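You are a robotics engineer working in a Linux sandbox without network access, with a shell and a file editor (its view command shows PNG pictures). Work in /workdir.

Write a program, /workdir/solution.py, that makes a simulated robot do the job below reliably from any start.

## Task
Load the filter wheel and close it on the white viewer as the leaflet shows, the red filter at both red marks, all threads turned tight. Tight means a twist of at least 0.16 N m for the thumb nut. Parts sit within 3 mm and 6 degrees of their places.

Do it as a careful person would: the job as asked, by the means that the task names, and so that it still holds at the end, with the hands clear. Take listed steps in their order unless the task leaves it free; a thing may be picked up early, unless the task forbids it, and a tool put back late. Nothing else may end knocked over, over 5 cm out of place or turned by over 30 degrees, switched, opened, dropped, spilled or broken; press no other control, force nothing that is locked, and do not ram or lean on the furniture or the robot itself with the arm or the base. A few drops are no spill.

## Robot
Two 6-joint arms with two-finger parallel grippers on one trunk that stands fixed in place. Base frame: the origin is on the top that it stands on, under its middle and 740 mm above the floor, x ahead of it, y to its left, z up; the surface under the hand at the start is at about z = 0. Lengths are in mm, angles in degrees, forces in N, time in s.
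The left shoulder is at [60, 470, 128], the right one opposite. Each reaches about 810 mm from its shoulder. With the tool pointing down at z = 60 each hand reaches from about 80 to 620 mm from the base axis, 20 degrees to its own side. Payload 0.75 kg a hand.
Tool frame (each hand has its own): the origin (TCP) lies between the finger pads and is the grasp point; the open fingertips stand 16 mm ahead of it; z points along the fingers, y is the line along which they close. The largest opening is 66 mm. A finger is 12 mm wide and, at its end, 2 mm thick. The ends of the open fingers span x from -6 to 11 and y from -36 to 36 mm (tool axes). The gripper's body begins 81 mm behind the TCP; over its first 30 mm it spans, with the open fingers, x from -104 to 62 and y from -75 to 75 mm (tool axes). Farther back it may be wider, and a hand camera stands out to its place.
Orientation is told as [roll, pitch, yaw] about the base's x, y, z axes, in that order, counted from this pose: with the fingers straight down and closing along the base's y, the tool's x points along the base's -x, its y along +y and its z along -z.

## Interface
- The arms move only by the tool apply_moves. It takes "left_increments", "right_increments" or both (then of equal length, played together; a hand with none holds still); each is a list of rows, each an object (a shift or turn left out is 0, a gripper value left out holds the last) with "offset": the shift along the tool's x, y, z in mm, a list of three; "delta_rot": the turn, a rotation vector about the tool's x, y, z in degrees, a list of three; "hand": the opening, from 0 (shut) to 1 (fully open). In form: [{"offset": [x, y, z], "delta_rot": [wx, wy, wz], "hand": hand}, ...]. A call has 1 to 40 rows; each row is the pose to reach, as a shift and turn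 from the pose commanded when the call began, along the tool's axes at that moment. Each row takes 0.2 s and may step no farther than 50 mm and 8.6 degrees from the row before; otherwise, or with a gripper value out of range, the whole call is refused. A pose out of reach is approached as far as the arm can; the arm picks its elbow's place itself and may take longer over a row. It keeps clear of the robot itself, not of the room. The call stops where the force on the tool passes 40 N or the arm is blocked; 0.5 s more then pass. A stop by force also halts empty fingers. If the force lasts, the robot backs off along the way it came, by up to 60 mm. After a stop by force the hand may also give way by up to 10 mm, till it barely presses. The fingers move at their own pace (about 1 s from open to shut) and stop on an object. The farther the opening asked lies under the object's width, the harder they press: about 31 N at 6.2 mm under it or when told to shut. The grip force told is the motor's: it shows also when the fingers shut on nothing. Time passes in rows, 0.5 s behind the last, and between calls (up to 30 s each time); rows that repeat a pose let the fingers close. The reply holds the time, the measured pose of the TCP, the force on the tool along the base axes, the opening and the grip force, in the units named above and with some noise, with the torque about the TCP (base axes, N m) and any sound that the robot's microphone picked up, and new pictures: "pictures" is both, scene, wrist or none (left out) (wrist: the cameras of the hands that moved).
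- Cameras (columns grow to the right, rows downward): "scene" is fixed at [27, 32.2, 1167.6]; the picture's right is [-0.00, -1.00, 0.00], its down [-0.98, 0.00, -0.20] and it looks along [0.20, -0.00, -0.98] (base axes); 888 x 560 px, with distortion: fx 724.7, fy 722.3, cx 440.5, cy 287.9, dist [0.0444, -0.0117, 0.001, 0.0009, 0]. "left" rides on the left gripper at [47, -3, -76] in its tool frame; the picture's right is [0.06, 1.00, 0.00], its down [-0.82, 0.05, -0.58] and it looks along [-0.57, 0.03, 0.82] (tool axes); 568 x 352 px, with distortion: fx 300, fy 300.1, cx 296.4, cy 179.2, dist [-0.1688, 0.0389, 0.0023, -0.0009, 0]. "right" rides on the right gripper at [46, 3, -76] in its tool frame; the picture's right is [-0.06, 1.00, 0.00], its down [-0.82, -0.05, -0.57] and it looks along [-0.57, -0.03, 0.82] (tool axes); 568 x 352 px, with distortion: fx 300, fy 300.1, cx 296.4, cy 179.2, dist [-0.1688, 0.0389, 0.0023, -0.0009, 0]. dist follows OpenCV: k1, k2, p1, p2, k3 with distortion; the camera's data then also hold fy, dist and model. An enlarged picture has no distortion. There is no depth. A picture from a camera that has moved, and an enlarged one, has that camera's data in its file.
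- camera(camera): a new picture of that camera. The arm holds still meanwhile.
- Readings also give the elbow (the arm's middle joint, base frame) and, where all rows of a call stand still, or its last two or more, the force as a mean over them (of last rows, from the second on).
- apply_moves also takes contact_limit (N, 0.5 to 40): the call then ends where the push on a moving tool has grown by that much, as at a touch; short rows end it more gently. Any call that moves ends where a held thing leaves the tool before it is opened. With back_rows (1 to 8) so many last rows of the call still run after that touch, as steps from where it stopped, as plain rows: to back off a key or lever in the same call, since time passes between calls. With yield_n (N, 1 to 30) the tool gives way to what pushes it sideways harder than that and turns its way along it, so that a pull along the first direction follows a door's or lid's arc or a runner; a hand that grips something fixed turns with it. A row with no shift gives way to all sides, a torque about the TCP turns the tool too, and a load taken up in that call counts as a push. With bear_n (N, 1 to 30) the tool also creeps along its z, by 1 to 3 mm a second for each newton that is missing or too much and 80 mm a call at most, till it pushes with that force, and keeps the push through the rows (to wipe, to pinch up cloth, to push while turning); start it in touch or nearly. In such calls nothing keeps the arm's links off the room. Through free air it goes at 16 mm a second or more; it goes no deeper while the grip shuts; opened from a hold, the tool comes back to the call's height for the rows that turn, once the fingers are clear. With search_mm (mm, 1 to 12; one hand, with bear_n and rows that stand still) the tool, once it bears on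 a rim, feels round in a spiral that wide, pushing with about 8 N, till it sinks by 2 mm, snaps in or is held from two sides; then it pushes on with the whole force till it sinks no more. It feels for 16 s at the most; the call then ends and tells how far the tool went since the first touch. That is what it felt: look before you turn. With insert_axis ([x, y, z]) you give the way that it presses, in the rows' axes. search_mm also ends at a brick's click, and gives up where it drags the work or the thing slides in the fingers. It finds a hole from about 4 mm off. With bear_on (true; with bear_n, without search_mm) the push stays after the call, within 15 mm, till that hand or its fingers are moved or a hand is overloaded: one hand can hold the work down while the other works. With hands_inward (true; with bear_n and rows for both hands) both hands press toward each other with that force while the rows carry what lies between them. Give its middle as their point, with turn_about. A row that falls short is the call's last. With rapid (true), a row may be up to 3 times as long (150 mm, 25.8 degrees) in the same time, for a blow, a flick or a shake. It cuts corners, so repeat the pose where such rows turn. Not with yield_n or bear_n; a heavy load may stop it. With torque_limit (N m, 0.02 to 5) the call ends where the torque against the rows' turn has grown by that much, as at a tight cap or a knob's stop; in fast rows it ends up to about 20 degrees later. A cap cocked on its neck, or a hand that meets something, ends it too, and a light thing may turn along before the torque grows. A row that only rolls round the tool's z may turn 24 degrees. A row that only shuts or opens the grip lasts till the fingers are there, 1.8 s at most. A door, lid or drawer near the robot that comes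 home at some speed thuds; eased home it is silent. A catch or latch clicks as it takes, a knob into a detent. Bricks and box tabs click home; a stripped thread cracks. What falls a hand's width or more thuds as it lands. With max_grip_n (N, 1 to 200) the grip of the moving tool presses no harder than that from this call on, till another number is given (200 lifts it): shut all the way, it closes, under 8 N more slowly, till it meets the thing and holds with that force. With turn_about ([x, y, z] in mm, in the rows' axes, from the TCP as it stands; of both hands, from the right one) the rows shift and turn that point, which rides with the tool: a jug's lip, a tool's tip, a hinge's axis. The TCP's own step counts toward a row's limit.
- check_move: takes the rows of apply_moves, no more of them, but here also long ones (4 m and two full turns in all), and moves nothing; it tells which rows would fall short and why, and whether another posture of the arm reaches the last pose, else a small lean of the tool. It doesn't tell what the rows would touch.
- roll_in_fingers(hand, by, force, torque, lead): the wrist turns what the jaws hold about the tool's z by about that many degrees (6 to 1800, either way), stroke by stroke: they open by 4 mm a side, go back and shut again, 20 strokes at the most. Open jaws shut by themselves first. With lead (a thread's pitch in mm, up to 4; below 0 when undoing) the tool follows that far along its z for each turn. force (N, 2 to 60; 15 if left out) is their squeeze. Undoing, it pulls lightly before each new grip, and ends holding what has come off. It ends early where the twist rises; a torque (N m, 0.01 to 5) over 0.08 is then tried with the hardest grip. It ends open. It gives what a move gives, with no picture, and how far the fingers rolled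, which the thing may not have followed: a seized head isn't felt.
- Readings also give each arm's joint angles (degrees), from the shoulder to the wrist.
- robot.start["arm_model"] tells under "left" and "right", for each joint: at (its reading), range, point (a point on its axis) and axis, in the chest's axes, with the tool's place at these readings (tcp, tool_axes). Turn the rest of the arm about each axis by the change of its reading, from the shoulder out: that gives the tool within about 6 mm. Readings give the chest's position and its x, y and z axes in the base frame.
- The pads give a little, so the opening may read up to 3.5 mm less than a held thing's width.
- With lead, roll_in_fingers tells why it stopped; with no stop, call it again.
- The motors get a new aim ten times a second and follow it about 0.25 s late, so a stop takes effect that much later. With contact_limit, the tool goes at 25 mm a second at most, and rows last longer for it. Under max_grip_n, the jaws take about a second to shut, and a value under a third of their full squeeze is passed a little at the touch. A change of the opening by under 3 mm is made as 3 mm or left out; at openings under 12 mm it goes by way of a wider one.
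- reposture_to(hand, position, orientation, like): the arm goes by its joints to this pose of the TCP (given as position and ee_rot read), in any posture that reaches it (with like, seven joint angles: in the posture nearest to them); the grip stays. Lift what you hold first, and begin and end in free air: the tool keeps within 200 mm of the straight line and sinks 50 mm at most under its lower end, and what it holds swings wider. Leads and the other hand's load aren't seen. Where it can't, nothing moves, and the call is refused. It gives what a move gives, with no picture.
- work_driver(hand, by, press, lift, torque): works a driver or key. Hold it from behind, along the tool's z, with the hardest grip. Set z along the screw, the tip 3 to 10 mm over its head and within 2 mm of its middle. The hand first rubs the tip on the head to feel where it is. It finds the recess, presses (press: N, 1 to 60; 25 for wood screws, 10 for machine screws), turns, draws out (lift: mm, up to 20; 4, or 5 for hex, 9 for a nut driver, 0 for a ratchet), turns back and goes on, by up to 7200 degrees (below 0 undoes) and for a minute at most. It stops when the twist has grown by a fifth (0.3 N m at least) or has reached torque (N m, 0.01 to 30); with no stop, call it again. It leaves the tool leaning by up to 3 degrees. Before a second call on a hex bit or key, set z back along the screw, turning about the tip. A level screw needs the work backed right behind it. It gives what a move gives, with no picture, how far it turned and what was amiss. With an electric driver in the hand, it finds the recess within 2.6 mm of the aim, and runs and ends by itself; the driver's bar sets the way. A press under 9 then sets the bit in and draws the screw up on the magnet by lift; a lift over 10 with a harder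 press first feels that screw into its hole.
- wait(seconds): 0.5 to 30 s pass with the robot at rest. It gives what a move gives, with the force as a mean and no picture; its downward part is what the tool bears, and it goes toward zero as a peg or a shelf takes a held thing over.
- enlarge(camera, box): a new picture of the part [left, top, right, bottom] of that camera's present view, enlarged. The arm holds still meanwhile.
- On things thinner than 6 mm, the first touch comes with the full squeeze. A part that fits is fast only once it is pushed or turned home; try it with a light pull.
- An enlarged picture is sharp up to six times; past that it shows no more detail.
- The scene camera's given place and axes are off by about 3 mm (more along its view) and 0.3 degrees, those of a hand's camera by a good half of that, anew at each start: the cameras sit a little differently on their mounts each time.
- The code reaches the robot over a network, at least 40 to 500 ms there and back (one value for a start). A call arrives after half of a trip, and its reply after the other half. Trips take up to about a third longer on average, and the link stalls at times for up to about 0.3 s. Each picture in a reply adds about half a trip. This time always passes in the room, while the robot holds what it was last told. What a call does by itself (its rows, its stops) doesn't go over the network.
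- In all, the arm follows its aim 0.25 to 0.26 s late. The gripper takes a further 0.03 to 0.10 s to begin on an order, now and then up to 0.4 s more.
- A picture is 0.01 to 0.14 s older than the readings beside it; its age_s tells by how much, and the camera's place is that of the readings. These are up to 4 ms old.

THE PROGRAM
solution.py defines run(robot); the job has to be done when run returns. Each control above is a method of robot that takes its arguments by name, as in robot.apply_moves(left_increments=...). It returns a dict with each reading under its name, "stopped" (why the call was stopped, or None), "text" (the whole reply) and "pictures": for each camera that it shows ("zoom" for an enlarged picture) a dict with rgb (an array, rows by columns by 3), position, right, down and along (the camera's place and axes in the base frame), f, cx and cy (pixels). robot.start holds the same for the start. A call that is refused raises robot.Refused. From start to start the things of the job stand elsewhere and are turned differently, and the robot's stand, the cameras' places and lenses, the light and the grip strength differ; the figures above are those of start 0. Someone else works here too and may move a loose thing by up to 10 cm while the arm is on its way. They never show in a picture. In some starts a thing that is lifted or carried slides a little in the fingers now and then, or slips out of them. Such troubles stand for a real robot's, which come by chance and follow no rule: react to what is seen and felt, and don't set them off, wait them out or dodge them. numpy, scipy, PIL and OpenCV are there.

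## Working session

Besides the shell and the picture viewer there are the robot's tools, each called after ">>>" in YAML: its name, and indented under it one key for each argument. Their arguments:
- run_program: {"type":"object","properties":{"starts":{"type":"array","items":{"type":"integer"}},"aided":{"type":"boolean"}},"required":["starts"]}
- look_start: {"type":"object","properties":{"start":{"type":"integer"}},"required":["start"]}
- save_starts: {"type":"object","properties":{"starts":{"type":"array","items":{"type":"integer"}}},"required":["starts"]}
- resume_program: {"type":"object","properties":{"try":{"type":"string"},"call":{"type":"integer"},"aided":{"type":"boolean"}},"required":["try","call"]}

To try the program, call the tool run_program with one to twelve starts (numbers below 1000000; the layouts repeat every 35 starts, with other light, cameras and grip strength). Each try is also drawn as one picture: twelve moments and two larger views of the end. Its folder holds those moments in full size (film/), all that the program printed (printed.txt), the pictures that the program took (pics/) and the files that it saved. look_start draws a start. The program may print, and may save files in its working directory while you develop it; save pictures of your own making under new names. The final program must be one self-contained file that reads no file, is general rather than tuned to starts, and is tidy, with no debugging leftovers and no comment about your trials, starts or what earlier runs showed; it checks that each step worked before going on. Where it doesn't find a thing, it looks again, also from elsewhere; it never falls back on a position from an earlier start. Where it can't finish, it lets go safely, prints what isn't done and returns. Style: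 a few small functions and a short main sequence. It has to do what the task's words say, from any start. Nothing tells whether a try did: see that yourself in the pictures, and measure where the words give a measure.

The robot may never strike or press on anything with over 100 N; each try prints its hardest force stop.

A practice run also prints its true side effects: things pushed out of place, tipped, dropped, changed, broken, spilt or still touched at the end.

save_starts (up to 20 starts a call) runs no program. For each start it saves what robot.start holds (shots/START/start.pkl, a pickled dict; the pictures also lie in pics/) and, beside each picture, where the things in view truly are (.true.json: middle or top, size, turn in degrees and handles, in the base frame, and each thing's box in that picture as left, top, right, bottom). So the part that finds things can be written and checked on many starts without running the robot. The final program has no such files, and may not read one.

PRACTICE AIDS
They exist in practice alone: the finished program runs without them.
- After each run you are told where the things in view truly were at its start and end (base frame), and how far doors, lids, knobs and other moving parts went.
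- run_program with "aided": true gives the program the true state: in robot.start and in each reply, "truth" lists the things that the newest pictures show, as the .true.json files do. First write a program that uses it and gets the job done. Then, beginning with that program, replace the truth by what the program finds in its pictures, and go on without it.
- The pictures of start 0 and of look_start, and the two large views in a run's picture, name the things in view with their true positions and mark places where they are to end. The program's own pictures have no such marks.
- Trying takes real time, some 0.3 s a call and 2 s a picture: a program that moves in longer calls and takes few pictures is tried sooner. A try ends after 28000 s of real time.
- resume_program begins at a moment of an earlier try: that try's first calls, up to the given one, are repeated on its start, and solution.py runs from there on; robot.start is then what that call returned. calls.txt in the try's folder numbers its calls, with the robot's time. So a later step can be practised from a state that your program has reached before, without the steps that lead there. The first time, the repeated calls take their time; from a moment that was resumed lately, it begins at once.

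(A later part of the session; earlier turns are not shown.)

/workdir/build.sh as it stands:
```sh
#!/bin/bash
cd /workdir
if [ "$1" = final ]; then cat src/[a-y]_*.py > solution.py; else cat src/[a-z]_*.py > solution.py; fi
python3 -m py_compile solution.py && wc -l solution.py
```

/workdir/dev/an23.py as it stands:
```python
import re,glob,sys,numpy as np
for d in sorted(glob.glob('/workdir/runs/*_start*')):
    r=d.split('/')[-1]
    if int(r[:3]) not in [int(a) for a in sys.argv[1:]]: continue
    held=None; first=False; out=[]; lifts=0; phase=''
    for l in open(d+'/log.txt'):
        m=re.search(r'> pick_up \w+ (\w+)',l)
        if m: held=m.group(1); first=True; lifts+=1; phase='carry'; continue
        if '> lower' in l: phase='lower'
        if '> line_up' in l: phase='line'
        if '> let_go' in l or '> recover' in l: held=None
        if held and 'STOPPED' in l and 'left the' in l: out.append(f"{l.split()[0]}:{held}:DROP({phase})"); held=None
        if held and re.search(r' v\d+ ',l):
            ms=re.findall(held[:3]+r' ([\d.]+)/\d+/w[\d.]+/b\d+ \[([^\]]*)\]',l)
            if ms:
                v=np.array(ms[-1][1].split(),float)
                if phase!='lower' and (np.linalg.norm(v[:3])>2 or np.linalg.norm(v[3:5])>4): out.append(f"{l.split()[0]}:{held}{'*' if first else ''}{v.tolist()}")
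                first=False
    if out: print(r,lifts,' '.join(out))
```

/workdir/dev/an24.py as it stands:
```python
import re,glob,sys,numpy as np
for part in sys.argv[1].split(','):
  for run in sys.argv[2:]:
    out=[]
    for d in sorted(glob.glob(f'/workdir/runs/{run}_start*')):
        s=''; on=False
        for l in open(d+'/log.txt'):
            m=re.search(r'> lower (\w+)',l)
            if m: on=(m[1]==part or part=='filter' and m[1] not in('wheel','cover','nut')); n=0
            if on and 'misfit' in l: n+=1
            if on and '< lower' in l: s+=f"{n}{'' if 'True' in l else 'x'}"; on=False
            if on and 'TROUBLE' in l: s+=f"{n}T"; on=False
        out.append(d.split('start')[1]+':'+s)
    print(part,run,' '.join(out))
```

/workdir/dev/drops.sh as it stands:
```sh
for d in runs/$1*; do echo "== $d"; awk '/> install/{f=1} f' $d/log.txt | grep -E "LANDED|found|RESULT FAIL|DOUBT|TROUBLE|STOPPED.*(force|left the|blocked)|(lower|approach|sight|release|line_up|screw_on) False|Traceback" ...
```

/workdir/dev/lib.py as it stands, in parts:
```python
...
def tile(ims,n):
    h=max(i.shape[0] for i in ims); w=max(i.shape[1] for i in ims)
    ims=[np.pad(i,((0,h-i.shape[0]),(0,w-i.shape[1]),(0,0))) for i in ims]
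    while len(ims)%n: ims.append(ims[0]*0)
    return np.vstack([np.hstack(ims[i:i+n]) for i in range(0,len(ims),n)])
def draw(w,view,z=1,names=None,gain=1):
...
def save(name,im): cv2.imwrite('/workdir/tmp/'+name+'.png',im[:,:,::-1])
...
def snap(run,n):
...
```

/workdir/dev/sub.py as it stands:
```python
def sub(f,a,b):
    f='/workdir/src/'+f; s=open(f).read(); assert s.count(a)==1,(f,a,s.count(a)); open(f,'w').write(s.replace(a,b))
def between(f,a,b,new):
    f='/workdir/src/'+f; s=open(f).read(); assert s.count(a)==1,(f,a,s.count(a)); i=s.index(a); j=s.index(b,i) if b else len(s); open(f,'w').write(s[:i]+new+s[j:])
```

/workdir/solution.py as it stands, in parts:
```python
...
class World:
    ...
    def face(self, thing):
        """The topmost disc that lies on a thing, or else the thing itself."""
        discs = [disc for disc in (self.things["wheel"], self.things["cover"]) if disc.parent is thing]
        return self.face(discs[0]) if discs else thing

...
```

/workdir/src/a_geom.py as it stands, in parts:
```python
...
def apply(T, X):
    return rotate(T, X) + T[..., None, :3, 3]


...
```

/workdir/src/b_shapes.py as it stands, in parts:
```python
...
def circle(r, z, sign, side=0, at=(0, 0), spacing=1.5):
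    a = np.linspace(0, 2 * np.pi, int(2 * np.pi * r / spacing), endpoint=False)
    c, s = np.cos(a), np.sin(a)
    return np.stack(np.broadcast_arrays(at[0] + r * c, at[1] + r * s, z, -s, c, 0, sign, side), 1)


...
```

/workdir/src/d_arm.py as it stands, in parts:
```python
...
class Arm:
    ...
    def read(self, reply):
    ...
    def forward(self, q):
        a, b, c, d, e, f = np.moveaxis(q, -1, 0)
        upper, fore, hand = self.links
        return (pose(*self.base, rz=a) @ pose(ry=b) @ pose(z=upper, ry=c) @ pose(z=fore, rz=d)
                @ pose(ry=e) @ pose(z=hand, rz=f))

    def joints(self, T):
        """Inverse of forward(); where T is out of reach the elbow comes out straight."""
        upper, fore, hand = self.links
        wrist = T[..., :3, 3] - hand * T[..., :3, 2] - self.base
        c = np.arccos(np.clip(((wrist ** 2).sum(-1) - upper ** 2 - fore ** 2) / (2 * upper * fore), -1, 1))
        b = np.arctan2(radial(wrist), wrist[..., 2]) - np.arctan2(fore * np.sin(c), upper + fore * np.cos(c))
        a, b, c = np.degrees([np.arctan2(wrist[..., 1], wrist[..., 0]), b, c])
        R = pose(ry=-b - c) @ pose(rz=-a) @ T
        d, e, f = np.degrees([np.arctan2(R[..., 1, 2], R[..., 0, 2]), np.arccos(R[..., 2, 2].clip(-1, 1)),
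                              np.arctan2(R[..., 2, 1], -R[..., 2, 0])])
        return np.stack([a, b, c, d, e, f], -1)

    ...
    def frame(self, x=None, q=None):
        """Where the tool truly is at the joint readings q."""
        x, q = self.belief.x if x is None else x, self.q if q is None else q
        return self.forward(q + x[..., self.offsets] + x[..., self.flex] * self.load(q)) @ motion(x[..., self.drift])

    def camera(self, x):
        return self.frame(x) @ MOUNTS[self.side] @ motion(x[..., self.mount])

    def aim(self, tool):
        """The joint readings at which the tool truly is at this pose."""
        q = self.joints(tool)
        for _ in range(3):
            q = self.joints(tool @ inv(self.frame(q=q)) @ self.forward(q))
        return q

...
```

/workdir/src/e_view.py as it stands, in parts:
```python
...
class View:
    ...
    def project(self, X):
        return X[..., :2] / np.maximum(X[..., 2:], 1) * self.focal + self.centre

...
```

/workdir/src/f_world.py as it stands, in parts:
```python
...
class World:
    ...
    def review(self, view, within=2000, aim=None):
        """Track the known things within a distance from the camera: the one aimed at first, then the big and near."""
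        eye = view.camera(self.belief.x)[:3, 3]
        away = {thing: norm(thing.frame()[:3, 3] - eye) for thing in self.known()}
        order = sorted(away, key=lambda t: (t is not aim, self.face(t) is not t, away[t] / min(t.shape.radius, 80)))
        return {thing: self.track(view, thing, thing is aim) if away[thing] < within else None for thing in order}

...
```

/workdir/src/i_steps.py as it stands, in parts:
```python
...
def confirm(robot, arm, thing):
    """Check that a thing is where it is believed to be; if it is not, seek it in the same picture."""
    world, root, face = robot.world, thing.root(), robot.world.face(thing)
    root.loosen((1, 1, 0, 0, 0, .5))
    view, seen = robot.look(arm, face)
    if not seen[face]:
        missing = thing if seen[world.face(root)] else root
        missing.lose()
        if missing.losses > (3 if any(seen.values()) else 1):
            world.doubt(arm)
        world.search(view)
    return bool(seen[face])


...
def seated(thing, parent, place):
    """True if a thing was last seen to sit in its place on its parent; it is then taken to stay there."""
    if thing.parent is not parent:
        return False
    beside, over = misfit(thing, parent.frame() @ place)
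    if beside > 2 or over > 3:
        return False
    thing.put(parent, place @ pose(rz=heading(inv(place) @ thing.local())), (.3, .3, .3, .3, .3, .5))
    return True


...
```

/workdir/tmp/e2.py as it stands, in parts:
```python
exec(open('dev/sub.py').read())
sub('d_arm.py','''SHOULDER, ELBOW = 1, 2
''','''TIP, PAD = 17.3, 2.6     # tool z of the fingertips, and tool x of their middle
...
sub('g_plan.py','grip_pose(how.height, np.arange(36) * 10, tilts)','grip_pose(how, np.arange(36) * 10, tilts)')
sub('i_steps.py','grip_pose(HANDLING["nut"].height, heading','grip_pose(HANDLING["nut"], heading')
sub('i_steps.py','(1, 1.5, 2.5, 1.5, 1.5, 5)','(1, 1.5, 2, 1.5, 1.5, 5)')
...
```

```bash
cd /workdir && awk '$1>=796 && $1<=806' runs/033_start103/log.txt | grep -v TRUTH | cut -c1-200 | sed -E 's/ +/ /g'; echo; awk '$1>=650 && $1<=655' runs/033_start103/log.txt | grep -v TRUTH | cut -c1-170 | sed -E 's/ +/ /g'; echo; grep -B12 "screw_on False" runs/031_start103/log.txt | cut -c1-170 | sed -E 's/ +/ /g' | tail -6; grep -B9 "do not get round" runs/031_start107/log.txt | cut -c1-170 | sed -E 's/ +/ /g' | head -10; grep "width.*q" runs/031_start107/log.txt | tail -1
```

```text
797 c529 width 28.8 q [ 56. 55. 35.2 1.2 87.5 -149.8]
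798 c530 roll 2.5 got 1.2 Mz 0.2 w 28.5 26.2 nutz 77.5
799 c531 roll 2.5 got 2.2 Mz 0.25 w 28.5 25.3 nutz 77.5
800 c532 roll 2.5 got 2.6 Mz 0.27 w 28.5 25.3 nutz 77.5
802 c533 roll 2.5 got 2.2 Mz 0.32 w 28.5 25.7 nutz 77.5
802 c533 > let_go right nut
802 c534 mv r [0.0, 0.0, 0.0, 0.0, 0.0, 0.0] miss [0.0, 0.0, 0.0, 0.0, 0.0, 0.0] F [-3.5, -6.4, 1.0]
805 c536 mv r [-1.91, 15.55, -35.43, -0.01, 19.87, -2.03] miss [-0.09, -4.65, 6.97, -0.05, -3.62, -0.07] F [-3.8, -5.5, -0.5]
805 c537 v159 cov 0.38/8/w0.26/b1 [ 1.9 -0.1 0.2 -0.1 -0.3 -0. ] | cov 0.35/3/w0.24/b9 [ 3.5 -3.7 0.7 0.1 0.1 1.7] | nut 0.06/0/w0.03/b2 | nut 0.35/3/w0.29/b8 | yel 0.00/0/w0.00/b2 | yel 0.01/
805 c537 < screw_on False
805 c537 > screw_on nut viewer
805 c537 > sight right nut

650 c448 roll -299.6 got -299.2 Mz -0.02 w 60.1 0.1 nutz 84.5
650 c449 v148 cov 0.87/0/w0.46/b3 [-0.2 0.2 0.2 -0.1 0.1 -0. ] | nut 0.66/1/w0.52/b1 | nut 0.77/1/w0.61/b11 | vie 0.90/2/w0.10/b1 [ 0. -0.2 -0.3 -0.1 -0.1 0.1]
651 c450 mv r [0.0, 0.82, -1.67, 0.44, 1.64, 0.0] miss [-0.0, -0.95, 0.31, 0.06, -0.09, -0.07] F [-6.1, -8.2, -2.7]
652 c451 mv r [0.0, 0.78, 0.0, 0.0, -0.19, 0.0] miss [-0.01, -0.31, -0.48, 0.07, -0.08, -0.02] F [-1.2, -2.7, 1.3]
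652 c452 mv r [0.0, 0.57, 0.0, -0.11, 0.51, 0.0] miss [-0.03, 0.44, -0.25, -0.13, 0.48, 0.01] F [-5.6, -8.3, -1.4]
653 c453 mv r [0.0, -0.31, 0.0, 0.22, -0.26, 0.0] miss [0.02, 0.42, -0.75, -0.0, 0.09, 0.02] F [5.9, 9.1, 0.8]
654 c454 mv r [0.0, -0.64, 1.16, 0.0, -0.46, 0.0] miss [-0.01, -0.05, 1.58, 0.11, -0.62, -0.03] F [7.5, 12.0, 0.8]
654 c454 settle 5 [-3.1 1.1 7.8 -0.3 -0.9 -0.1]
654 c454 TROUBLE the fingers do not get round the nut
654 c454 > recover nut
655 c455 mv r [0.0, 0.44, -5.79, -0.0, 5.36, -0.0] miss [0.01, 0.03, -1.43, -0.07, 0.87, 0.07] F [-6.6, -9.2, -1.3]
655 c455 > screw_on nut viewer
655 c455 > sight right nut

598 c433 roll 2.5 got 0.2 Mz 0.3 w 28.3 25.1 nutz 77.5
598 c433 > let_go right nut
599 c434 mv r [0.0, 0.0, 0.0, 0.0, 0.0, 0.0] miss [0.0, 0.0, 0.0, 0.0, 0.0, 0.0] F [-1.4, -3.3, 0.4]
602 c436 mv r [-1.57, 15.33, -34.01, -0.01, 18.67, -1.65] miss [-0.29, -4.41, 6.22, 0.16, -3.66, 0.03] F [-3.5, -6.1, -0.1]
602 c437 v129 cov 0.38/7/w0.25/b1 [ 1.7 0.6 -0.2 0. -0. 0. ] | cov 0.41/7/w0.29/b9 [ 2.1 9.4 -0.5 -0. -0.2 1.3] | nut 0.12/1/w0.07/b2 | nut 0.42/3/w0.34/b8 | y
602 c437 < screw_on False
426 c331 mv l [0.0, 0.0, 0.0, 0.0, 0.0, 0.0] miss [-0.0, -0.0, 0.0, 0.0, -0.0, 0.1] F [-1.9, 3.4, -3.8]
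432 c333 roll -300.0 got -299.9 Mz 0.02 w 60.5 0.1 nutz 82.5
432 c334 v121 cov 0.83/5/w0.46/b2 [ 0.9 1.7 -0.1 -0.1 0. -0.2] | nut 0.84/1/w0.67/b1 | vie 0.90/0/w0.07/b1 [ 0.1 -0. -0.1 -0.1 -0.1 -0. ]
434 c335 mv l [0.08, 0.0, 0.0, 0.0, 0.0, 0.0] miss [-0.0, -0.05, 0.06, -0.0, -0.0, -0.03] F [5.8, -9.0, 1.0]
434 c336 mv l [0.0, 0.0, 0.0, 0.0, 0.0, 0.0] miss [0.01, -0.03, 0.03, 0.0, -0.0, 0.01] F [5.2, -10.2, 0.0]
435 c337 mv l [0.0, 0.0, 0.0, 0.0, 0.0, 0.0] miss [0.0, -0.0, -0.02, 0.0, 0.02, 0.0] F [5.4, -8.3, 0.5]
436 c338 mv l [0.0, 0.0, 0.0, 0.0, 0.0, 0.0] miss [0.01, -0.03, 0.01, 0.0, 0.02, 0.01] F [3.5, -8.4, -0.4]
437 c339 mv l [0.0, 0.0, 0.0, 0.0, -0.12, 0.0] miss [-0.0, -0.01, -0.23, -0.01, 0.14, -0.0] F [-2.8, 4.1, -2.9]
437 c339 settle 5 [ 0.3 -0.1 -4.1 0.1 0.3 -0.1]
437 c339 TROUBLE the fingers do not get round the nut
545 c389    width 28.3 q [ -60.1   52.4   39.8    1.3   88.4 -150. ]
```

```bash
cd /workdir && cat > /tmp/e4.py <<'EOF'
exec(open('/workdir/dev/sub.py').read())
sub('d_arm.py','''    def joints(self, T):
        """Inverse of forward(); where T is out of reach the elbow comes out straight."""''','''    def joints(self, T, least_bend=0):
        """Inverse of forward(); where T is out of reach the elbow comes out with its least bend."""''')
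sub('d_arm.py',"""        c = np.arccos(np.clip(((wrist ** 2).sum(-1) - upper ** 2 - fore ** 2) / (2 * upper * fore), -1, 1))
""","""        cosine = ((wrist ** 2).sum(-1) - upper ** 2 - fore ** 2) / (2 * upper * fore)
        c = np.arccos(np.clip(cosine, -1, np.cos(np.radians(least_bend))))
""")
sub('d_arm.py',"q = self.joints(tool @ inv(self.frame(q=q)) @ self.forward(q))","q = self.joints(tool @ inv(self.frame(q=q)) @ self.forward(q), least_bend=16)")
sub('i_steps.py',"missing = thing if seen[world.face(root)] else root","missing = face if face.fell or seen[world.face(root)] else root")
sub('i_steps.py',"""(.3, .3, .3, .3, .3, .5))
    return True""","""(.3, .3, .3, .3, .3, .5))
    thing.fell = False
    return True""")
EOF
python3 /tmp/e4.py; ./build.sh; cp solution.py wip/sol_034.py; sed -n 1,22p src/i_steps.py
```

```text
1484 solution.py


# ---------------------------------------------------------- handling the parts

def confirm(robot, arm, thing):
    """Check that a thing is where it is believed to be; if it is not, seek it in the same picture."""
    world, root, face = robot.world, thing.root(), robot.world.face(thing)
    root.loosen((1, 1, 0, 0, 0, .5))
    view, seen = robot.look(arm, face)
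    if not seen[face]:
        missing = face if face.fell or seen[world.face(root)] else root
        missing.lose()
        if missing.losses > (3 if any(seen.values()) else 1):
            world.doubt(arm)
        world.search(view)
    return bool(seen[face])


def sight(robot, arm, thing, tool):
    """Look at a thing from a tool pose. False if it turns out to be elsewhere."""
    robot.make_way(arm)
    robot.travel(arm, tool)
```

>>> run_program:
  starts: [101,102,110,106,109,113,114,115,116,117,118,119]

```text
start 101: the program ran to its end; ended at 785 s after 457 calls; force stops 0; side effects: none; picture: runs/034_start101/film.png
truly, at the start (base frame, mm): filter viewer middle [284.0, 51.0, 44.0], turned 7.0 degrees; filter wheel middle [307.0, 247.0, 15.0], turned -91.0 degrees; red filter middle [193.0, -347.0, 8.0], turned 94.0 degrees; yellow filter middle [13.0, 207.0, 8.0], turned -158.0 degrees; blue filter middle [168.0, 325.0, 8.0], turned 99.0 degrees; orange filter middle [261.0, -405.0, 8.0], turned 174.0 degrees; green filter middle [117.0, -103.0, 8.0], turned -14.0 degrees; purple filter middle [127.0, -232.0, 8.0], turned -167.0 degrees; wheel cover middle [298.0, -174.0, 8.0], turned -6.0 degrees; thumb nut middle [422.0, 401.0, 9.0], turned 145.0 degrees; leaflet middle [539.0, -12.0, 133.0], turned -89.0 degrees
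truly, at the end (base frame, mm): filter viewer middle [277.0, -1.0, 44.0], turned 7.0 degrees; filter wheel middle [278.0, -1.0, 57.0], turned 5.0 degrees; red filter middle [282.0, -53.0, 53.0], turned 105.0 degrees; yellow filter middle [325.0, -23.0, 53.0], turned -57.0 degrees; blue filter middle [320.0, 29.0, 53.0], turned 50.0 degrees; orange filter middle [273.0, 51.0, 53.0], turned -139.0 degrees; green filter middle [230.0, 20.0, 53.0], turned -61.0 degrees; purple filter middle [235.0, -31.0, 53.0], turned 123.0 degrees; wheel cover middle [278.0, -1.0, 68.0], turned 7.0 degrees; thumb nut middle [277.0, -1.0, 86.0], turned 107.0 degrees

start 102: the program ran to its end; ended at 554 s after 399 calls; force stops 0; side effects: none; picture: runs/034_start102/film.png
truly, at the start (base frame, mm): filter viewer middle [326.0, -43.0, 44.0], turned 120.0 degrees; filter wheel middle [375.0, 194.0, 15.0], turned 162.0 degrees; red filter middle [241.0, -457.0, 8.0], turned 21.0 degrees; yellow filter middle [130.0, 213.0, 8.0], turned -36.0 degrees; blue filter middle [343.0, 444.0, 8.0], turned 5.0 degrees; orange filter middle [454.0, -490.0, 8.0], turned -38.0 degrees; green filter middle [161.0, -183.0, 8.0], turned 16.0 degrees; purple filter middle [148.0, -263.0, 8.0], turned -149.0 degrees; wheel cover middle [338.0, -323.0, 8.0], turned -92.0 degrees; thumb nut middle [97.0, 37.0, 9.0], turned 9.0 degrees; leaflet middle [601.0, -103.0, 133.0], turned -89.0 degrees
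truly, at the end (base frame, mm): filter viewer middle [326.0, -43.0, 44.0], turned 120.0 degrees; filter wheel middle [326.0, -43.0, 57.0], turned 120.0 degrees; red filter middle [371.0, -17.0, 53.0], turned 40.0 degrees; yellow filter middle [327.0, 9.0, 53.0], turned -41.0 degrees; blue filter middle [281.0, -17.0, 53.0], turned 72.0 degrees; orange filter middle [281.0, -69.0, 53.0], turned 26.0 degrees; green filter middle [326.0, -95.0, 53.0], turned -69.0 degrees; purple filter middle [371.0, -69.0, 53.0], turned -125.0 degrees; wheel cover middle [326.0, -43.0, 68.0], turned -61.0 degrees; thumb nut middle [326.0, -43.0, 86.0], turned -86.0 degrees

start 110: the program ran to its end; ended at 587 s after 402 calls; force stops 0; side effects: none; picture: runs/034_start110/film.png
truly, at the start (base frame, mm): filter viewer middle [276.0, -7.0, 44.0], turned -7.0 degrees; filter wheel middle [241.0, 248.0, 15.0], turned 124.0 degrees; red filter middle [108.0, -338.0, 8.0], turned -107.0 degrees; yellow filter middle [209.0, 429.0, 8.0], turned 156.0 degrees; blue filter middle [475.0, 307.0, 8.0], turned -99.0 degrees; orange filter middle [343.0, -448.0, 8.0], turned -42.0 degrees; green filter middle [120.0, -173.0, 8.0], turned 112.0 degrees; purple filter middle [23.0, -112.0, 8.0], turned -59.0 degrees; wheel cover middle [313.0, -249.0, 8.0], turned -153.0 degrees; thumb nut middle [405.0, 244.0, 9.0], turned -2.0 degrees; leaflet middle [564.0, 0.0, 133.0], turned -90.0 degrees
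truly, at the end (base frame, mm): filter viewer middle [276.0, -7.0, 44.0], turned -7.0 degrees; filter wheel middle [276.0, -7.0, 57.0], turned -7.0 degrees; red filter middle [270.0, -58.0, 53.0], turned -5.0 degrees; yellow filter middle [318.0, -38.0, 53.0], turned -52.0 degrees; blue filter middle [324.0, 13.0, 53.0], turned -107.0 degrees; orange filter middle [282.0, 45.0, 53.0], turned 9.0 degrees; green filter middle [234.0, 24.0, 53.0], turned 81.0 degrees; purple filter middle [228.0, -27.0, 53.0], turned 101.0 degrees; wheel cover middle [276.0, -7.0, 68.0], turned -127.0 degrees; thumb nut middle [276.0, -7.0, 86.0], turned -30.0 degrees; light switch rocker middle [685.0, 650.0, 403.0], turned to 7.0 degrees (shut -7.0, open 7.0)
truly, parts that move: light switch rocker turns from -7 (shut) to 7 (open) degrees: 7 at the start, 7 to 7 on the way, 7 at the end

start 106: the program ran to its end; ended at 550 s after 356 calls; force stops 0; side effects: none; picture: runs/034_start106/film.png
truly, at the start (base frame, mm): filter viewer middle [377.0, -48.0, 44.0], turned 121.0 degrees; filter wheel middle [356.0, 241.0, 15.0], turned -110.0 degrees; red filter middle [227.0, -416.0, 8.0], turned -169.0 degrees; yellow filter middle [120.0, 249.0, 8.0], turned -6.0 degrees; blue filter middle [398.0, 461.0, 8.0], turned 18.0 degrees; orange filter middle [380.0, -481.0, 8.0], turned 12.0 degrees; green filter middle [58.0, -80.0, 8.0], turned -168.0 degrees; purple filter middle [172.0, -287.0, 8.0], turned 2.0 degrees; wheel cover middle [383.0, -323.0, 8.0], turned -85.0 degrees; thumb nut middle [224.0, -213.0, 9.0], turned 164.0 degrees; leaflet middle [614.0, -50.0, 133.0], turned -90.0 degrees
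truly, at the end (base frame, mm): filter viewer middle [377.0, -48.0, 44.0], turned 121.0 degrees; filter wheel middle [377.0, -48.0, 57.0], turned 121.0 degrees; red filter middle [422.0, -21.0, 53.0], turned -131.0 degrees; yellow filter middle [376.0, 5.0, 53.0], turned 132.0 degrees; blue filter middle [332.0, -22.0, 53.0], turned -43.0 degrees; orange filter middle [332.0, -74.0, 53.0], turned 69.0 degrees; green filter middle [378.0, -100.0, 53.0], turned 57.0 degrees; purple filter middle [423.0, -73.0, 53.0], turned 46.0 degrees; wheel cover middle [377.0, -47.0, 68.0], turned -59.0 degrees; thumb nut middle [377.0, -48.0, 86.0], turned 172.0 degrees

start 109: the program ran to its end; ended at 604 s after 410 calls; force stops 0; side effects: none; picture: runs/034_start109/film.png
truly, at the start (base frame, mm): filter viewer middle [285.0, 24.0, 44.0], turned -87.0 degrees; filter wheel middle [329.0, 223.0, 15.0], turned 94.0 degrees; red filter middle [42.0, -285.0, 8.0], turned 142.0 degrees; yellow filter middle [16.0, 139.0, 8.0], turned -111.0 degrees; blue filter middle [98.0, 297.0, 8.0], turned -5.0 degrees; orange filter middle [394.0, -424.0, 8.0], turned -45.0 degrees; green filter middle [234.0, -187.0, 8.0], turned 24.0 degrees; purple filter middle [237.0, -289.0, 8.0], turned -96.0 degrees; wheel cover middle [359.0, -216.0, 8.0], turned 91.0 degrees; thumb nut middle [430.0, 49.0, 9.0], turned -93.0 degrees; leaflet middle [564.0, 0.0, 133.0], turned -90.0 degrees
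truly, at the end (base frame, mm): filter viewer middle [285.0, 24.0, 44.0], turned -87.0 degrees; filter wheel middle [286.0, 24.0, 57.0], turned -88.0 degrees; red filter middle [234.0, 22.0, 53.0], turned 27.0 degrees; yellow filter middle [262.0, -21.0, 53.0], turned -119.0 degrees; blue filter middle [314.0, -20.0, 53.0], turned 138.0 degrees; orange filter middle [338.0, 26.0, 53.0], turned -23.0 degrees; green filter middle [310.0, 70.0, 53.0], turned 35.0 degrees; purple filter middle [258.0, 68.0, 53.0], turned -65.0 degrees; wheel cover middle [285.0, 24.0, 68.0], turned 93.0 degrees; thumb nut middle [285.0, 24.0, 86.0], turned -108.0 degrees

start 113: the program ran to its end; ended at 591 s after 396 calls; force stops 0; side effects: none; picture: runs/034_start113/film.png
truly, at the start (base frame, mm): filter viewer middle [319.0, -42.0, 44.0], turned 81.0 degrees; filter wheel middle [319.0, 205.0, 15.0], turned -76.0 degrees; red filter middle [174.0, -375.0, 8.0], turned 87.0 degrees; blue filter middle [293.0, 415.0, 8.0], turned -2.0 degrees; orange filter middle [366.0, -457.0, 8.0], turned -48.0 degrees; green filter middle [135.0, -199.0, 8.0], turned 105.0 degrees; purple filter middle [166.0, -302.0, 8.0], turned -83.0 degrees; wheel cover middle [365.0, -268.0, 8.0], turned 28.0 degrees; thumb nut middle [155.0, 147.0, 9.0], turned 62.0 degrees; leaflet middle [584.0, 67.0, 133.0], turned -91.0 degrees
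truly, at the end (base frame, mm): filter viewer middle [319.0, -42.0, 44.0], turned 81.0 degrees; filter wheel middle [319.0, -41.0, 57.0], turned 81.0 degrees; red filter middle [370.0, -49.0, 53.0], turned 48.0 degrees; yellow filter middle [352.0, -1.0, 53.0], turned -172.0 degrees; blue filter middle [301.0, 7.0, 53.0], turned -48.0 degrees; orange filter middle [268.0, -33.0, 53.0], turned -35.0 degrees; green filter middle [287.0, -81.0, 53.0], turned 46.0 degrees; purple filter middle [338.0, -90.0, 53.0], turned -85.0 degrees; wheel cover middle [319.0, -41.0, 68.0], turned 81.0 degrees; thumb nut middle [319.0, -42.0, 86.0], turned -8.0 degrees

start 114: the program ran to its end; ended at 683 s after 406 calls; force stops 0; side effects: none; picture: runs/034_start114/film.png
truly, at the start (base frame, mm): filter viewer middle [252.0, 45.0, 44.0], turned 160.0 degrees; filter wheel middle [223.0, 312.0, 15.0], turned -61.0 degrees; red filter middle [104.0, -273.0, 8.0], turned -2.0 degrees; yellow filter middle [248.0, 472.0, 8.0], turned 1.0 degrees; blue filter middle [472.0, 411.0, 8.0], turned 168.0 degrees; orange filter middle [239.0, -287.0, 8.0], turned -67.0 degrees; green filter middle [332.0, -136.0, 8.0], turned 120.0 degrees; purple filter middle [260.0, -195.0, 8.0], turned -61.0 degrees; wheel cover middle [457.0, -330.0, 8.0], turned 178.0 degrees; thumb nut middle [447.0, 92.0, 9.0], turned -145.0 degrees; leaflet middle [610.0, 34.0, 133.0], turned -90.0 degrees
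truly, at the end (base frame, mm): filter viewer middle [252.0, 45.0, 44.0], turned 160.0 degrees; filter wheel middle [253.0, 45.0, 57.0], turned 160.0 degrees; red filter middle [270.0, 94.0, 53.0], turned -96.0 degrees; yellow filter middle [219.0, 84.0, 53.0], turned -59.0 degrees; blue filter middle [202.0, 36.0, 53.0], turned 138.0 degrees; orange filter middle [235.0, -4.0, 53.0], turned -51.0 degrees; green filter middle [286.0, 5.0, 53.0], turned 144.0 degrees; purple filter middle [304.0, 54.0, 53.0], turned -82.0 degrees; wheel cover middle [253.0, 45.0, 68.0], turned -80.0 degrees; thumb nut middle [252.0, 45.0, 86.0], turned -170.0 degrees; large lens cell middle [390.0, -860.0, 10.0], turned -90.0 degrees; aperture ring middle [270.0, -880.0, 9.0], turned -90.0 degrees

start 115: the program ran to its end; ended at 575 s after 390 calls; force stops 0; side effects: none; picture: runs/034_start115/film.png
truly, at the start (base frame, mm): filter viewer middle [378.0, 31.0, 44.0], turned -178.0 degrees; filter wheel middle [331.0, 243.0, 15.0], turned -17.0 degrees; red filter middle [181.0, -311.0, 8.0], turned -70.0 degrees; yellow filter middle [303.0, 387.0, 8.0], turned 63.0 degrees; blue filter middle [410.0, 463.0, 8.0], turned -100.0 degrees; orange filter middle [230.0, -382.0, 8.0], turned 125.0 degrees; green filter middle [194.0, -100.0, 8.0], turned -56.0 degrees; purple filter middle [250.0, -213.0, 8.0], turned 95.0 degrees; wheel cover middle [409.0, -205.0, 8.0], turned -75.0 degrees; thumb nut middle [137.0, 211.0, 9.0], turned 14.0 degrees; leaflet middle [614.0, 50.0, 133.0], turned -90.0 degrees
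truly, at the end (base frame, mm): filter viewer middle [378.0, 31.0, 44.0], turned -179.0 degrees; filter wheel middle [378.0, 32.0, 57.0], turned -179.0 degrees; red filter middle [377.0, 84.0, 53.0], turned -170.0 degrees; yellow filter middle [333.0, 57.0, 53.0], turned 23.0 degrees; blue filter middle [333.0, 6.0, 53.0], turned 163.0 degrees; orange filter middle [379.0, -20.0, 53.0], turned 154.0 degrees; green filter middle [423.0, 7.0, 53.0], turned -103.0 degrees; purple filter middle [422.0, 58.0, 53.0], turned 97.0 degrees; wheel cover middle [378.0, 32.0, 68.0], turned -59.0 degrees; thumb nut middle [378.0, 31.0, 86.0], turned -4.0 degrees; aperture ring middle [270.0, -880.0, 9.0], turned -90.0 degrees; large lens cell middle [390.0, -860.0, 10.0], turned -90.0 degrees

start 116: the program ran to its end; ended at 347 s after 187 calls; force stops 0; side effects: none; picture: runs/034_start116/film.png
truly, at the start (base frame, mm): filter viewer middle [307.0, -29.0, 44.0], turned -103.0 degrees; filter wheel middle [386.0, 197.0, 15.0], turned 166.0 degrees; red filter middle [231.0, -461.0, 8.0], turned 61.0 degrees; yellow filter middle [156.0, 204.0, 8.0], turned -85.0 degrees; blue filter middle [180.0, 371.0, 8.0], turned -114.0 degrees; orange filter middle [323.0, -476.0, 8.0], turned 4.0 degrees; green filter middle [316.0, -179.0, 8.0], turned 127.0 degrees; purple filter middle [70.0, -212.0, 8.0], turned -30.0 degrees; wheel cover middle [394.0, -320.0, 8.0], turned -175.0 degrees; thumb nut middle [464.0, -178.0, 9.0], turned 144.0 degrees; leaflet middle [614.0, -50.0, 133.0], turned -90.0 degrees
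truly, at the end (base frame, mm): filter viewer middle [307.0, -29.0, 44.0], turned -103.0 degrees; filter wheel middle [307.0, -28.0, 57.0], turned -96.0 degrees; red filter middle [235.0, -110.0, 20.0], turned 167.0 degrees; yellow filter middle [277.0, -71.0, 53.0], turned -65.0 degrees; blue filter middle [328.0, -76.0, 53.0], turned 24.0 degrees; orange filter middle [323.0, -476.0, 8.0], turned 4.0 degrees; green filter middle [316.0, -179.0, 8.0], turned 127.0 degrees; purple filter middle [70.0, -212.0, 8.0], turned -30.0 degrees; wheel cover middle [394.0, -320.0, 8.0], turned -175.0 degrees; thumb nut middle [464.0, -178.0, 9.0], turned 144.0 degrees
Stopped, as not found: red. Not done: the red filter in its pocket, the purple filter in its pocket, the green filter in its pocket, the orange filter in its pocket, the red filter at the viewer's red mark, the cover on the wheel, the covered wheel at the red mark, the thumb nut tight

start 117: the program ran to its end; ended at 654 s after 387 calls; force stops 0; side effects: none; picture: runs/034_start117/film.png
truly, at the start (base frame, mm): filter viewer middle [375.0, 38.0, 44.0], turned -84.0 degrees; filter wheel middle [239.0, 294.0, 15.0], turned -55.0 degrees; red filter middle [179.0, -388.0, 8.0], turned 28.0 degrees; yellow filter middle [216.0, 462.0, 8.0], turned 60.0 degrees; blue filter middle [328.0, 448.0, 8.0], turned -104.0 degrees; orange filter middle [428.0, -412.0, 8.0], turned 28.0 degrees; green filter middle [140.0, 28.0, 8.0], turned -145.0 degrees; purple filter middle [208.0, -84.0, 8.0], turned 46.0 degrees; wheel cover middle [391.0, -204.0, 8.0], turned 175.0 degrees; thumb nut middle [417.0, 305.0, 9.0], turned -133.0 degrees; leaflet middle [614.0, 51.0, 133.0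], turned -90.0 degrees
truly, at the end (base frame, mm): filter viewer middle [375.0, 38.0, 44.0], turned -84.0 degrees; filter wheel middle [375.0, 38.0, 57.0], turned -85.0 degrees; red filter middle [323.0, 33.0, 53.0], turned -89.0 degrees; yellow filter middle [353.0, -9.0, 53.0], turned -12.0 degrees; blue filter middle [405.0, -4.0, 53.0], turned -156.0 degrees; orange filter middle [427.0, 42.0, 53.0], turned 66.0 degrees; green filter middle [397.0, 85.0, 53.0], turned -44.0 degrees; purple filter middle [345.0, 81.0, 53.0], turned 113.0 degrees; wheel cover middle [375.0, 38.0, 68.0], turned -145.0 degrees; thumb nut middle [375.0, 38.0, 86.0], turned -153.0 degrees; large lens cell middle [390.0, -860.0, 10.0], turned -90.0 degrees; aperture ring middle [270.0, -880.0, 9.0], turned -90.0 degrees

start 118: the program ran to its end; ended at 572 s after 429 calls; force stops 0; side effects: none; picture: runs/034_start118/film.png
truly, at the start (base frame, mm): filter viewer middle [343.0, 29.0, 44.0], turned 10.0 degrees; filter wheel middle [248.0, 236.0, 15.0], turned 81.0 degrees; red filter middle [193.0, -385.0, 8.0], turned -118.0 degrees; yellow filter middle [420.0, 327.0, 8.0], turned -99.0 degrees; blue filter middle [393.0, 499.0, 8.0], turned -69.0 degrees; orange filter middle [462.0, -330.0, 8.0], turned -105.0 degrees; green filter middle [102.0, 42.0, 8.0], turned 120.0 degrees; purple filter middle [140.0, -166.0, 8.0], turned 45.0 degrees; wheel cover middle [325.0, -201.0, 8.0], turned -87.0 degrees; thumb nut middle [183.0, 74.0, 9.0], turned 126.0 degrees; leaflet middle [614.0, 50.0, 133.0], turned -90.0 degrees
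truly, at the end (base frame, mm): filter viewer middle [343.0, 29.0, 44.0], turned 10.0 degrees; filter wheel middle [344.0, 29.0, 57.0], turned 10.0 degrees; red filter middle [352.0, -22.0, 53.0], turned -100.0 degrees; yellow filter middle [392.0, 11.0, 53.0], turned -127.0 degrees; blue filter middle [383.0, 62.0, 53.0], turned -168.0 degrees; orange filter middle [335.0, 80.0, 53.0], turned -59.0 degrees; green filter middle [295.0, 47.0, 53.0], turned -144.0 degrees; purple filter middle [303.0, -4.0, 53.0], turned -28.0 degrees; wheel cover middle [344.0, 29.0, 68.0], turned -50.0 degrees; thumb nut middle [345.0, 38.0, 93.0], turned 7.0 degrees; leaflet middle [614.0, 50.0, 133.0], turned -90.0 degrees
truly, parts that move: light switch rocker turns from -7 (shut) to 7 (open) degrees: 7 at the start, 7 to 7 on the way, 7 at the end
Stopped, as not found: nut. Not done: the thumb nut tight

start 119: the program ran to its end; ended at 520 s after 402 calls; force stops 0; side effects: none; picture: runs/034_start119/film.png
truly, at the start (base frame, mm): filter viewer middle [299.0, -8.0, 44.0], turned 69.0 degrees; filter wheel middle [284.0, 261.0, 15.0], turned 174.0 degrees; red filter middle [256.0, -554.0, 8.0], turned -47.0 degrees; yellow filter middle [100.0, 317.0, 8.0], turned -11.0 degrees; blue filter middle [265.0, 457.0, 8.0], turned 99.0 degrees; orange filter middle [411.0, -464.0, 8.0], turned 92.0 degrees; green filter middle [275.0, -176.0, 8.0], turned 123.0 degrees; purple filter middle [168.0, -223.0, 8.0], turned 0.0 degrees; wheel cover middle [399.0, -273.0, 8.0], turned -2.0 degrees; thumb nut middle [564.0, 258.0, 9.0], turned -9.0 degrees; leaflet middle [614.0, -50.0, 133.0], turned -90.0 degrees
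truly, at the end (base frame, mm): filter viewer middle [299.0, -8.0, 44.0], turned 69.0 degrees; filter wheel middle [299.0, -8.0, 57.0], turned 70.0 degrees; red filter middle [348.0, -26.0, 53.0], turned -13.0 degrees; yellow filter middle [339.0, 25.0, 53.0], turned 134.0 degrees; blue filter middle [290.0, 43.0, 53.0], turned 48.0 degrees; orange filter middle [250.0, 10.0, 53.0], turned 151.0 degrees; green filter middle [259.0, -41.0, 53.0], turned 128.0 degrees; purple filter middle [307.0, -59.0, 53.0], turned -9.0 degrees; wheel cover middle [299.0, -8.0, 68.0], turned 9.0 degrees; thumb nut middle [299.0, -8.0, 86.0], turned -129.0 degrees
```

```bash
cd /workdir && bash dev/drops.sh 034 12; python3 dev/an23.py 34; python3 dev/an24.py wheel,cover,nut,filter 034
```

```text
== runs/034_start101
40 < sight False|48 v11 found viewer [276.1 1.1 0. ] -83|300 TROUBLE the purple slipped in the fingers|651 TROUBLE the fingers do not get round the nut
== runs/034_start102
47 STOPPED stopped in row 1 (left hand): the held thing left the tool; the |47 TROUBLE a move was stopped: stopped in row 1 (left hand): the held thing|53 v10 found wheel [372.9 200.2 -0. ] 70|256 TROUBLE the green slipped in the fingers
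== runs/034_start106
208 v58 found red [ 277.2 -419.9 -0. ] 10|210 < approach False
== runs/034_start109

== runs/034_start110

== runs/034_start113
90 TROUBLE the wheel slipped in the fingers|344 STOPPED stopped in row 3 (right hand): the held thing left the tool; th|344 TROUBLE a move was stopped: stopped in row 3 (right hand): the held thi|351 v103 found cover [ 365.1 -266.8 0. ] -2
== runs/034_start114
216 TROUBLE the red cannot be brought to its place
== runs/034_start115
102 < line_up False over 56.9|106 < line_up False over 49.4
== runs/034_start116
201 TROUBLE the red slipped in the fingers|238 STOPPED stopped in row 6 (right hand): the held thing left the tool; th|238 TROUBLE a move was stopped: stopped in row 6 (right hand): the held thi|338 TROUBLE not found: red
== runs/034_start117
259 < lower False
== runs/034_start118
375 TROUBLE the nut is not on the post|382 < sight False|382 < screw_on False|408 v133 found nut [360.8 57.2 67.8] -68 on cover tilt 28|427 < sight False|502 TROUBLE not found: nut
== runs/034_start119
370 < lower False
034_start101 11 140:blue[-0.9, 0.7, -1.7, 0.3, 1.0, -0.0]
034_start102 12 47:wheel:DROP(carry) 152:yellow*[-0.3, -0.3, -0.3, -2.0, 4.0, -0.0]
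034_start106 9 174:yellow*[0.3, -0.3, -0.3, -4.1, 1.4, 0.0] 182:yellow[0.3, 0.2, 0.4, 4.3, -1.6, -0.0]
034_start109 11 209:red[-1.8, -0.5, -3.9, -0.1, 2.3, 0.0] 442:nut[0.2, -0.2, -2.1, 1.4, 1.7, 0.0]
034_start113 12 90:wheel[1.6, -1.0, -8.3, -1.7, 1.5, 1.1] 167:blue[1.2, -0.2, -4.1, -0.1, 0.8, -0.0] 344:cover:DROP(carry)
034_start114 10 214:red*[-1.3, -0.9, -1.4, 2.7, 4.1, 0.0] 302:purple[-0.1, -0.2, -5.2, -0.6, 0.0, 0.0]
034_start116 5 129:blue[-0.1, 0.1, -2.7, -0.0, 0.8, -0.0] 201:red*[-0.5, -2.2, -0.8, -5.4, -4.0, -0.0] 238:red:DROP(carry)
034_start117 10 269:red[-1.5, 1.5, 3.5, 4.4, 4.6, 0.0] 275:red[-0.4, -2.1, 3.2, -19.0, -4.8, 0.8]
034_start118 9 356:nut[0.6, -1.6, -2.6, -0.7, -2.2, 0.0]
034_start119 9 137:yellow[0.2, -0.4, -8.1, -1.5, -0.6, -0.0] 246:orange[-0.1, 0.1, -3.9, 2.2, -10.3, -0.0] 354:nut[-0.4, -0.2, -2.7, -0.9, -1.9, -0.0] 356:nut[0.2, 0.1, -2.2, -0.2, 2.3, 0.0]
wheel 034 101:4 102:5 106:2 109:5 110:2 113:3 114:3 115:2 116:3 117:5 118:3 119:3
cover 034 101:2 102:2 106:2 109:2 110:1 113:2 114:2 115:3 116: 117:2 118:2 119:4
nut 034 101:3 102:1 106:1 109:1 110:1 113:1 114:1 115:1 116: 117:1 118:2 119:4x1
filter 034 101:1110T111 102:11110T11 106:111111 109:313113 110:111112 113:111111 114:113241 115:112111 116:11 117:111x1111 118:113211 119:111111
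```

```bash
cd /workdir && f() { grep -vE "TRUTH|> (let_go|clasp|sight|approach)" | sed -E 's/ +/ /g; s/^([0-9]+) c[0-9]+/\1/' | cut -c1-$1; }; echo 116; awk '/> pick_up right red/{f=1} f{print; n++} /> recover/&&f{exit}' runs/034_start116/log.txt | f 150 | tail -22; echo 118;  awk '/> pick_up [a-z]+ nut/{f=1} f{print; n++} /> recover/&&f{exit}' runs/034_start118/log.txt | sed -E 's/\| (whe|red|yel|blu|pur|gre|ora|lea|vie) [^|]*//g'| f 150 | tail -42
```

```text
116
197 > pick_up right red
200 width 38.5 q [ 4. -9.7 143.2 -2.9 44.8 2.7]
201 mv r [-0.0, -3.94, -2.11, -0.03, 6.06, 0.05] miss [0.13, -1.02, 0.13, -0.15, -0.09, 0.38] F [-0.2, 1.0, -4.3]
201 v54 red 0.64/1/w0.49/b6 [-0.8 -2. -0.2 -0.2 0. -0. ] | red 0.50/2/w0.39/b10 [-0.5 -2.2 -0.8 -5.4 -4. -0. ] | ora 0.69/3/w0.69/b1 [-0.6 -0.1 -0.7 -
201 TROUBLE the red slipped in the fingers
201 > recover red
118
348 > pick_up left nut
349 width 28.4 q [-71.6 31.2 92.1 -3.2 56.4 16. ]
350 mv l [0.0, -1.96, -1.32, -0.0, 3.29, 0.0] miss [-0.15, 0.05, 0.3, 0.04, -0.56, -0.3] F [0.8, -0.5, -4.8]
350 v107 nut 0.94/0/w0.48/b5 [ 0.3 -0.2 -0.3 0.3 0. -0. ] 
353 mv l [0.0, -6.46, -8.95, -0.01, 15.43, 0.02] miss [-0.18, 0.35, -0.46, 0.08, 0.28, -0.21] F [-0.1, -1.3, -4.0]
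353 > carry nut viewer
355 mv l [15.85, 15.82, -24.78, 0.02, 8.87, -15.26] miss [0.33, -0.77, 0.97, -0.17, -0.67, 0.22] F [-4.6, 7.6, -2.6]
355 v108 cov 0.89/6/w0.42/b3 [ 0.4 2.1 0.6 0.6 -0.1 1. ] | nut 0.97/0/w0.50/b1 [ 0. -0. -0.2 0.2 -0.1 -0. ] 
355 < sight True
356 mv l [-0.35, 7.67, -9.96, -0.08, 2.76, -0.53] miss [-0.05, -0.04, -0.2, -0.1, 0.23, -0.13] F [1.5, -0.7, 1.9]
356 > line_up nut viewer
356 v109 nut 0.63/0/w0.33/b1 [-0. -0.1 -0. -0. -0. -0. ] | nut 0.80/2/w0.41/b8 [ 0.6 -1.6 -2.6 -0.7 -2.2 0. ] | cov 0.81/1/w0.36/b1 [ 0.3 -0.2 0.5 0.1
358 mv l [0.98, 0.0, 0.0, -2.21, 0.25, 1.27] miss [-0.21, 0.18, -0.08, 0.41, 0.25, -0.02] F [-0.8, 1.8, -0.3]
358 v110 nut 0.79/0/w0.41/b1 [-0.1 -0.1 -0.1 -0. 0.3 -0. ] | nut 0.79/0/w0.41/b8 [-0.1 -0.2 -0.3 0. 0.7 -0. ] | cov 0.80/0/w0.35/b1 [ 0. -0.1 0. 0.1 -
359 mv l [0.1, 0.0, 0.0, -0.14, -0.15, -0.12] miss [-0.04, 0.11, -0.06, -0.37, -0.09, 0.13] F [1.6, -1.0, 2.1]
360 mv l [0.04, 0.0, 0.0, 0.37, 0.15, -0.13] miss [0.02, 0.12, 0.06, 0.14, 0.24, -0.28] F [-4.0, 6.1, -3.8]
361 mv l [-0.02, 0.0, 0.0, -0.14, -0.3, 0.28] miss [0.01, -0.02, 0.08, -0.07, -0.23, 0.18] F [-1.2, 2.2, 0.0]
361 v111 nut 0.79/0/w0.41/b1 [-0.1 -0.1 -0.1 -0. -0.1 -0. ] | nut 0.78/0/w0.41/b7 [ 0. -0.2 -0.5 -0.1 -0.4 -0. ] | cov 0.81/0/w0.35/b1 [-0.1 0.1 0.1 0
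362 mv l [0.04, -0.22, -0.61, -0.07, 0.92, -0.16] miss [-0.02, 0.29, -0.1, 0.08, -0.1, -0.11] F [0.7, -0.4, -3.5]
362 < [ 0. -0.3 2.5 0.7 -0.2 0.1] over 8.4
362 > lower nut viewer
363 mv l [0.0, 1.63, 0.0, 0.0, 0.0, 0.0] miss [0.01, -0.49, -0.72, 0.01, 0.47, -0.04] F [-5.2, 5.8, -1.3]
363 v112 nut 0.79/0/w0.41/b1 [ 0. -0. -0.1 -0.1 0. -0. ] | nut 0.76/0/w0.39/b8 [ 0.1 -0.2 -0.3 -0.2 -0.3 -0. ] | cov 0.84/0/w0.35/b2 [ 0.1 -0.1 -0.1 0
363 misfit nut [1. 2.] [ 0. -1. 1.7 0.9 -0.2 0.1]
363 circle nut 0
364 mv l [-0.02, 0.77, 0.0, 0.0, 0.25, -0.02] miss [0.01, -0.5, 0.05, 0.0, 0.02, -0.01] F [-5.3, 6.4, -0.9]
364 v113 nut 0.84/0/w0.43/b1 [-0. -0. -0. -0.1 0. -0. ] | cov 0.84/0/w0.35/b2 [ 0. 0.1 -0.1 -0. -0.1 0. ] 
364 misfit nut [ 0.3 -0.5] [ 0.2 0.3 -1. 1.4 -0.3 0.1]
364 < lower True
368 roll 149.2 got 149.0 Mz -0.01 w 28.4 17.1 nutz 85.3
369 mv l [0.0, 0.0, 0.0, 0.0, 0.0, 0.0] miss [-0.0, -0.09, 0.1, -0.05, 0.07, -0.0] F [4.3, -4.2, 4.0]
375 roll -299.8 got -299.5 Mz -0.02 w 60.5 0.1 nutz 84.8
375 v114 cov 0.89/1/w0.45/b3 [-1. 0.4 0. 0.1 0.3 -0. ] | nut 0.16/1/w0.13/b1 | nut 0.33/4/w0.26/b11 
375 TROUBLE the nut is not on the post
375 > recover nut
```

```bash
cd /workdir && python3 - <<'EOF'
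exec(open('/workdir/dev/lib.py').read())
ims=[]
for run,n,name,r in [('034_start116',53,'red',95),('034_start116',54,'red',95),('034_start118',108,'nut',95),('034_start118',109,'nut',95),('034_start118',113,'nut',95),('034_start118',114,'nut',95)]:
    w,v=snap(run,n); t=w.things[name]; w.review(v,300,t)
    T=inv(v.camera(w.belief.x))@t.frame(); c=v.project(apply(T,np.array([[0,0,7.]])))[0]*2
    im=draw(w,v,2,names=[name],gain=1.4); ims.append(cv2.getRectSubPix(im,(4*r,4*r),(float(c[0]),float(c[1]))))
save('a',tile(ims,3))
EOF
```

```text
(no output)
```

View /workdir/tmp/a.png

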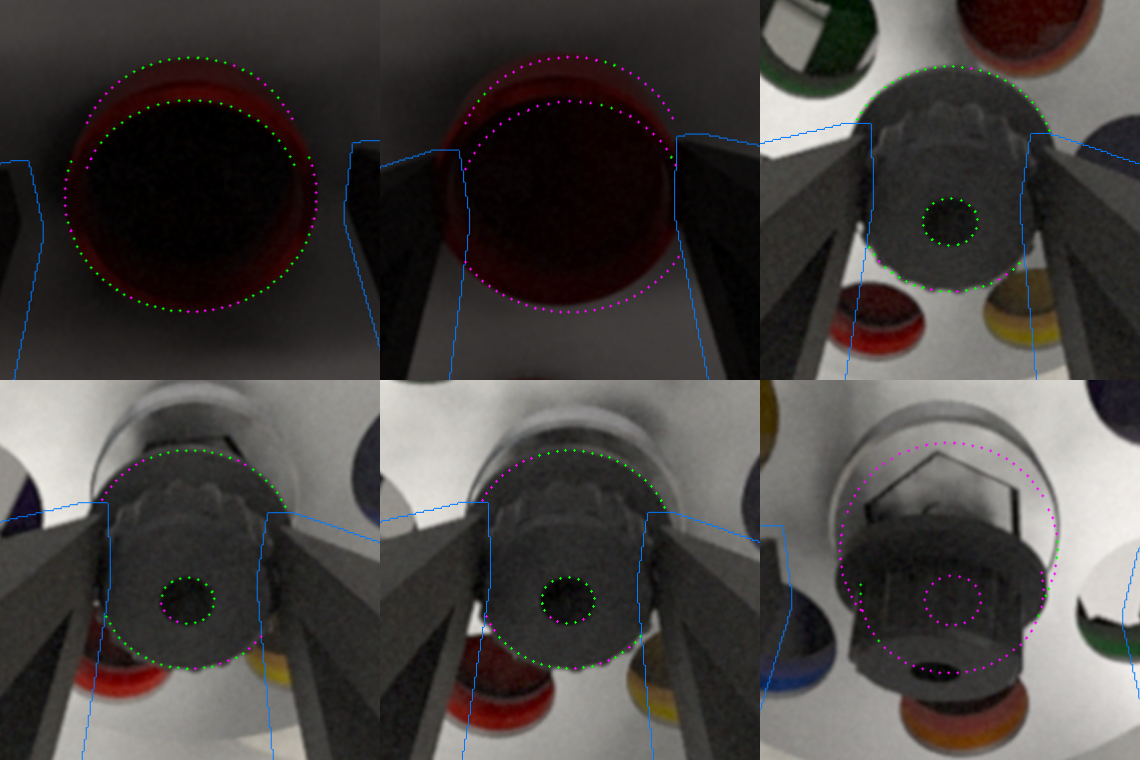

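```bash
cd /workdir && python3 - <<'EOF'
exec(open('/workdir/dev/lib.py').read())
ims=[]
for run,ns in [('034_start118',(108,109,113)),('033_start103',(144,145,147))]:
    w,v=snap(run,ns[0]); t=w.things['nut']; w.review(v,300,t); T=inv(v.camera(w.belief.x))@t.frame()
    for n in ns:
        w2,v=snap(run,n); z=5
        im=cv2.resize((255*(v.rgb/255)**(1/1.6)).astype(np.uint8),None,fx=z,fy=z,interpolation=cv2.INTER_CUBIC)
        for c,col in ((circle(19,0,1,spacing=3),(0,255,0)),(circle(19,3,1,spacing=3),(255,0,255)),(circle(4.3,18,1),(255,255,0))):
            for a in v.project(apply(T,c[:,:3])): cv2.circle(im,tuple((((a+.5)*z-.5)*16).astype(int)),20,col,-1,shift=4)
        c=v.project(apply(T,np.array([[0,0,2.]])))[0]*z
        ims.append(cv2.getRectSubPix(im,(400,400),(float(c[0]),float(c[1]-50))))
save('a',tile(ims,3))
EOF
```

```text
(no output)
```

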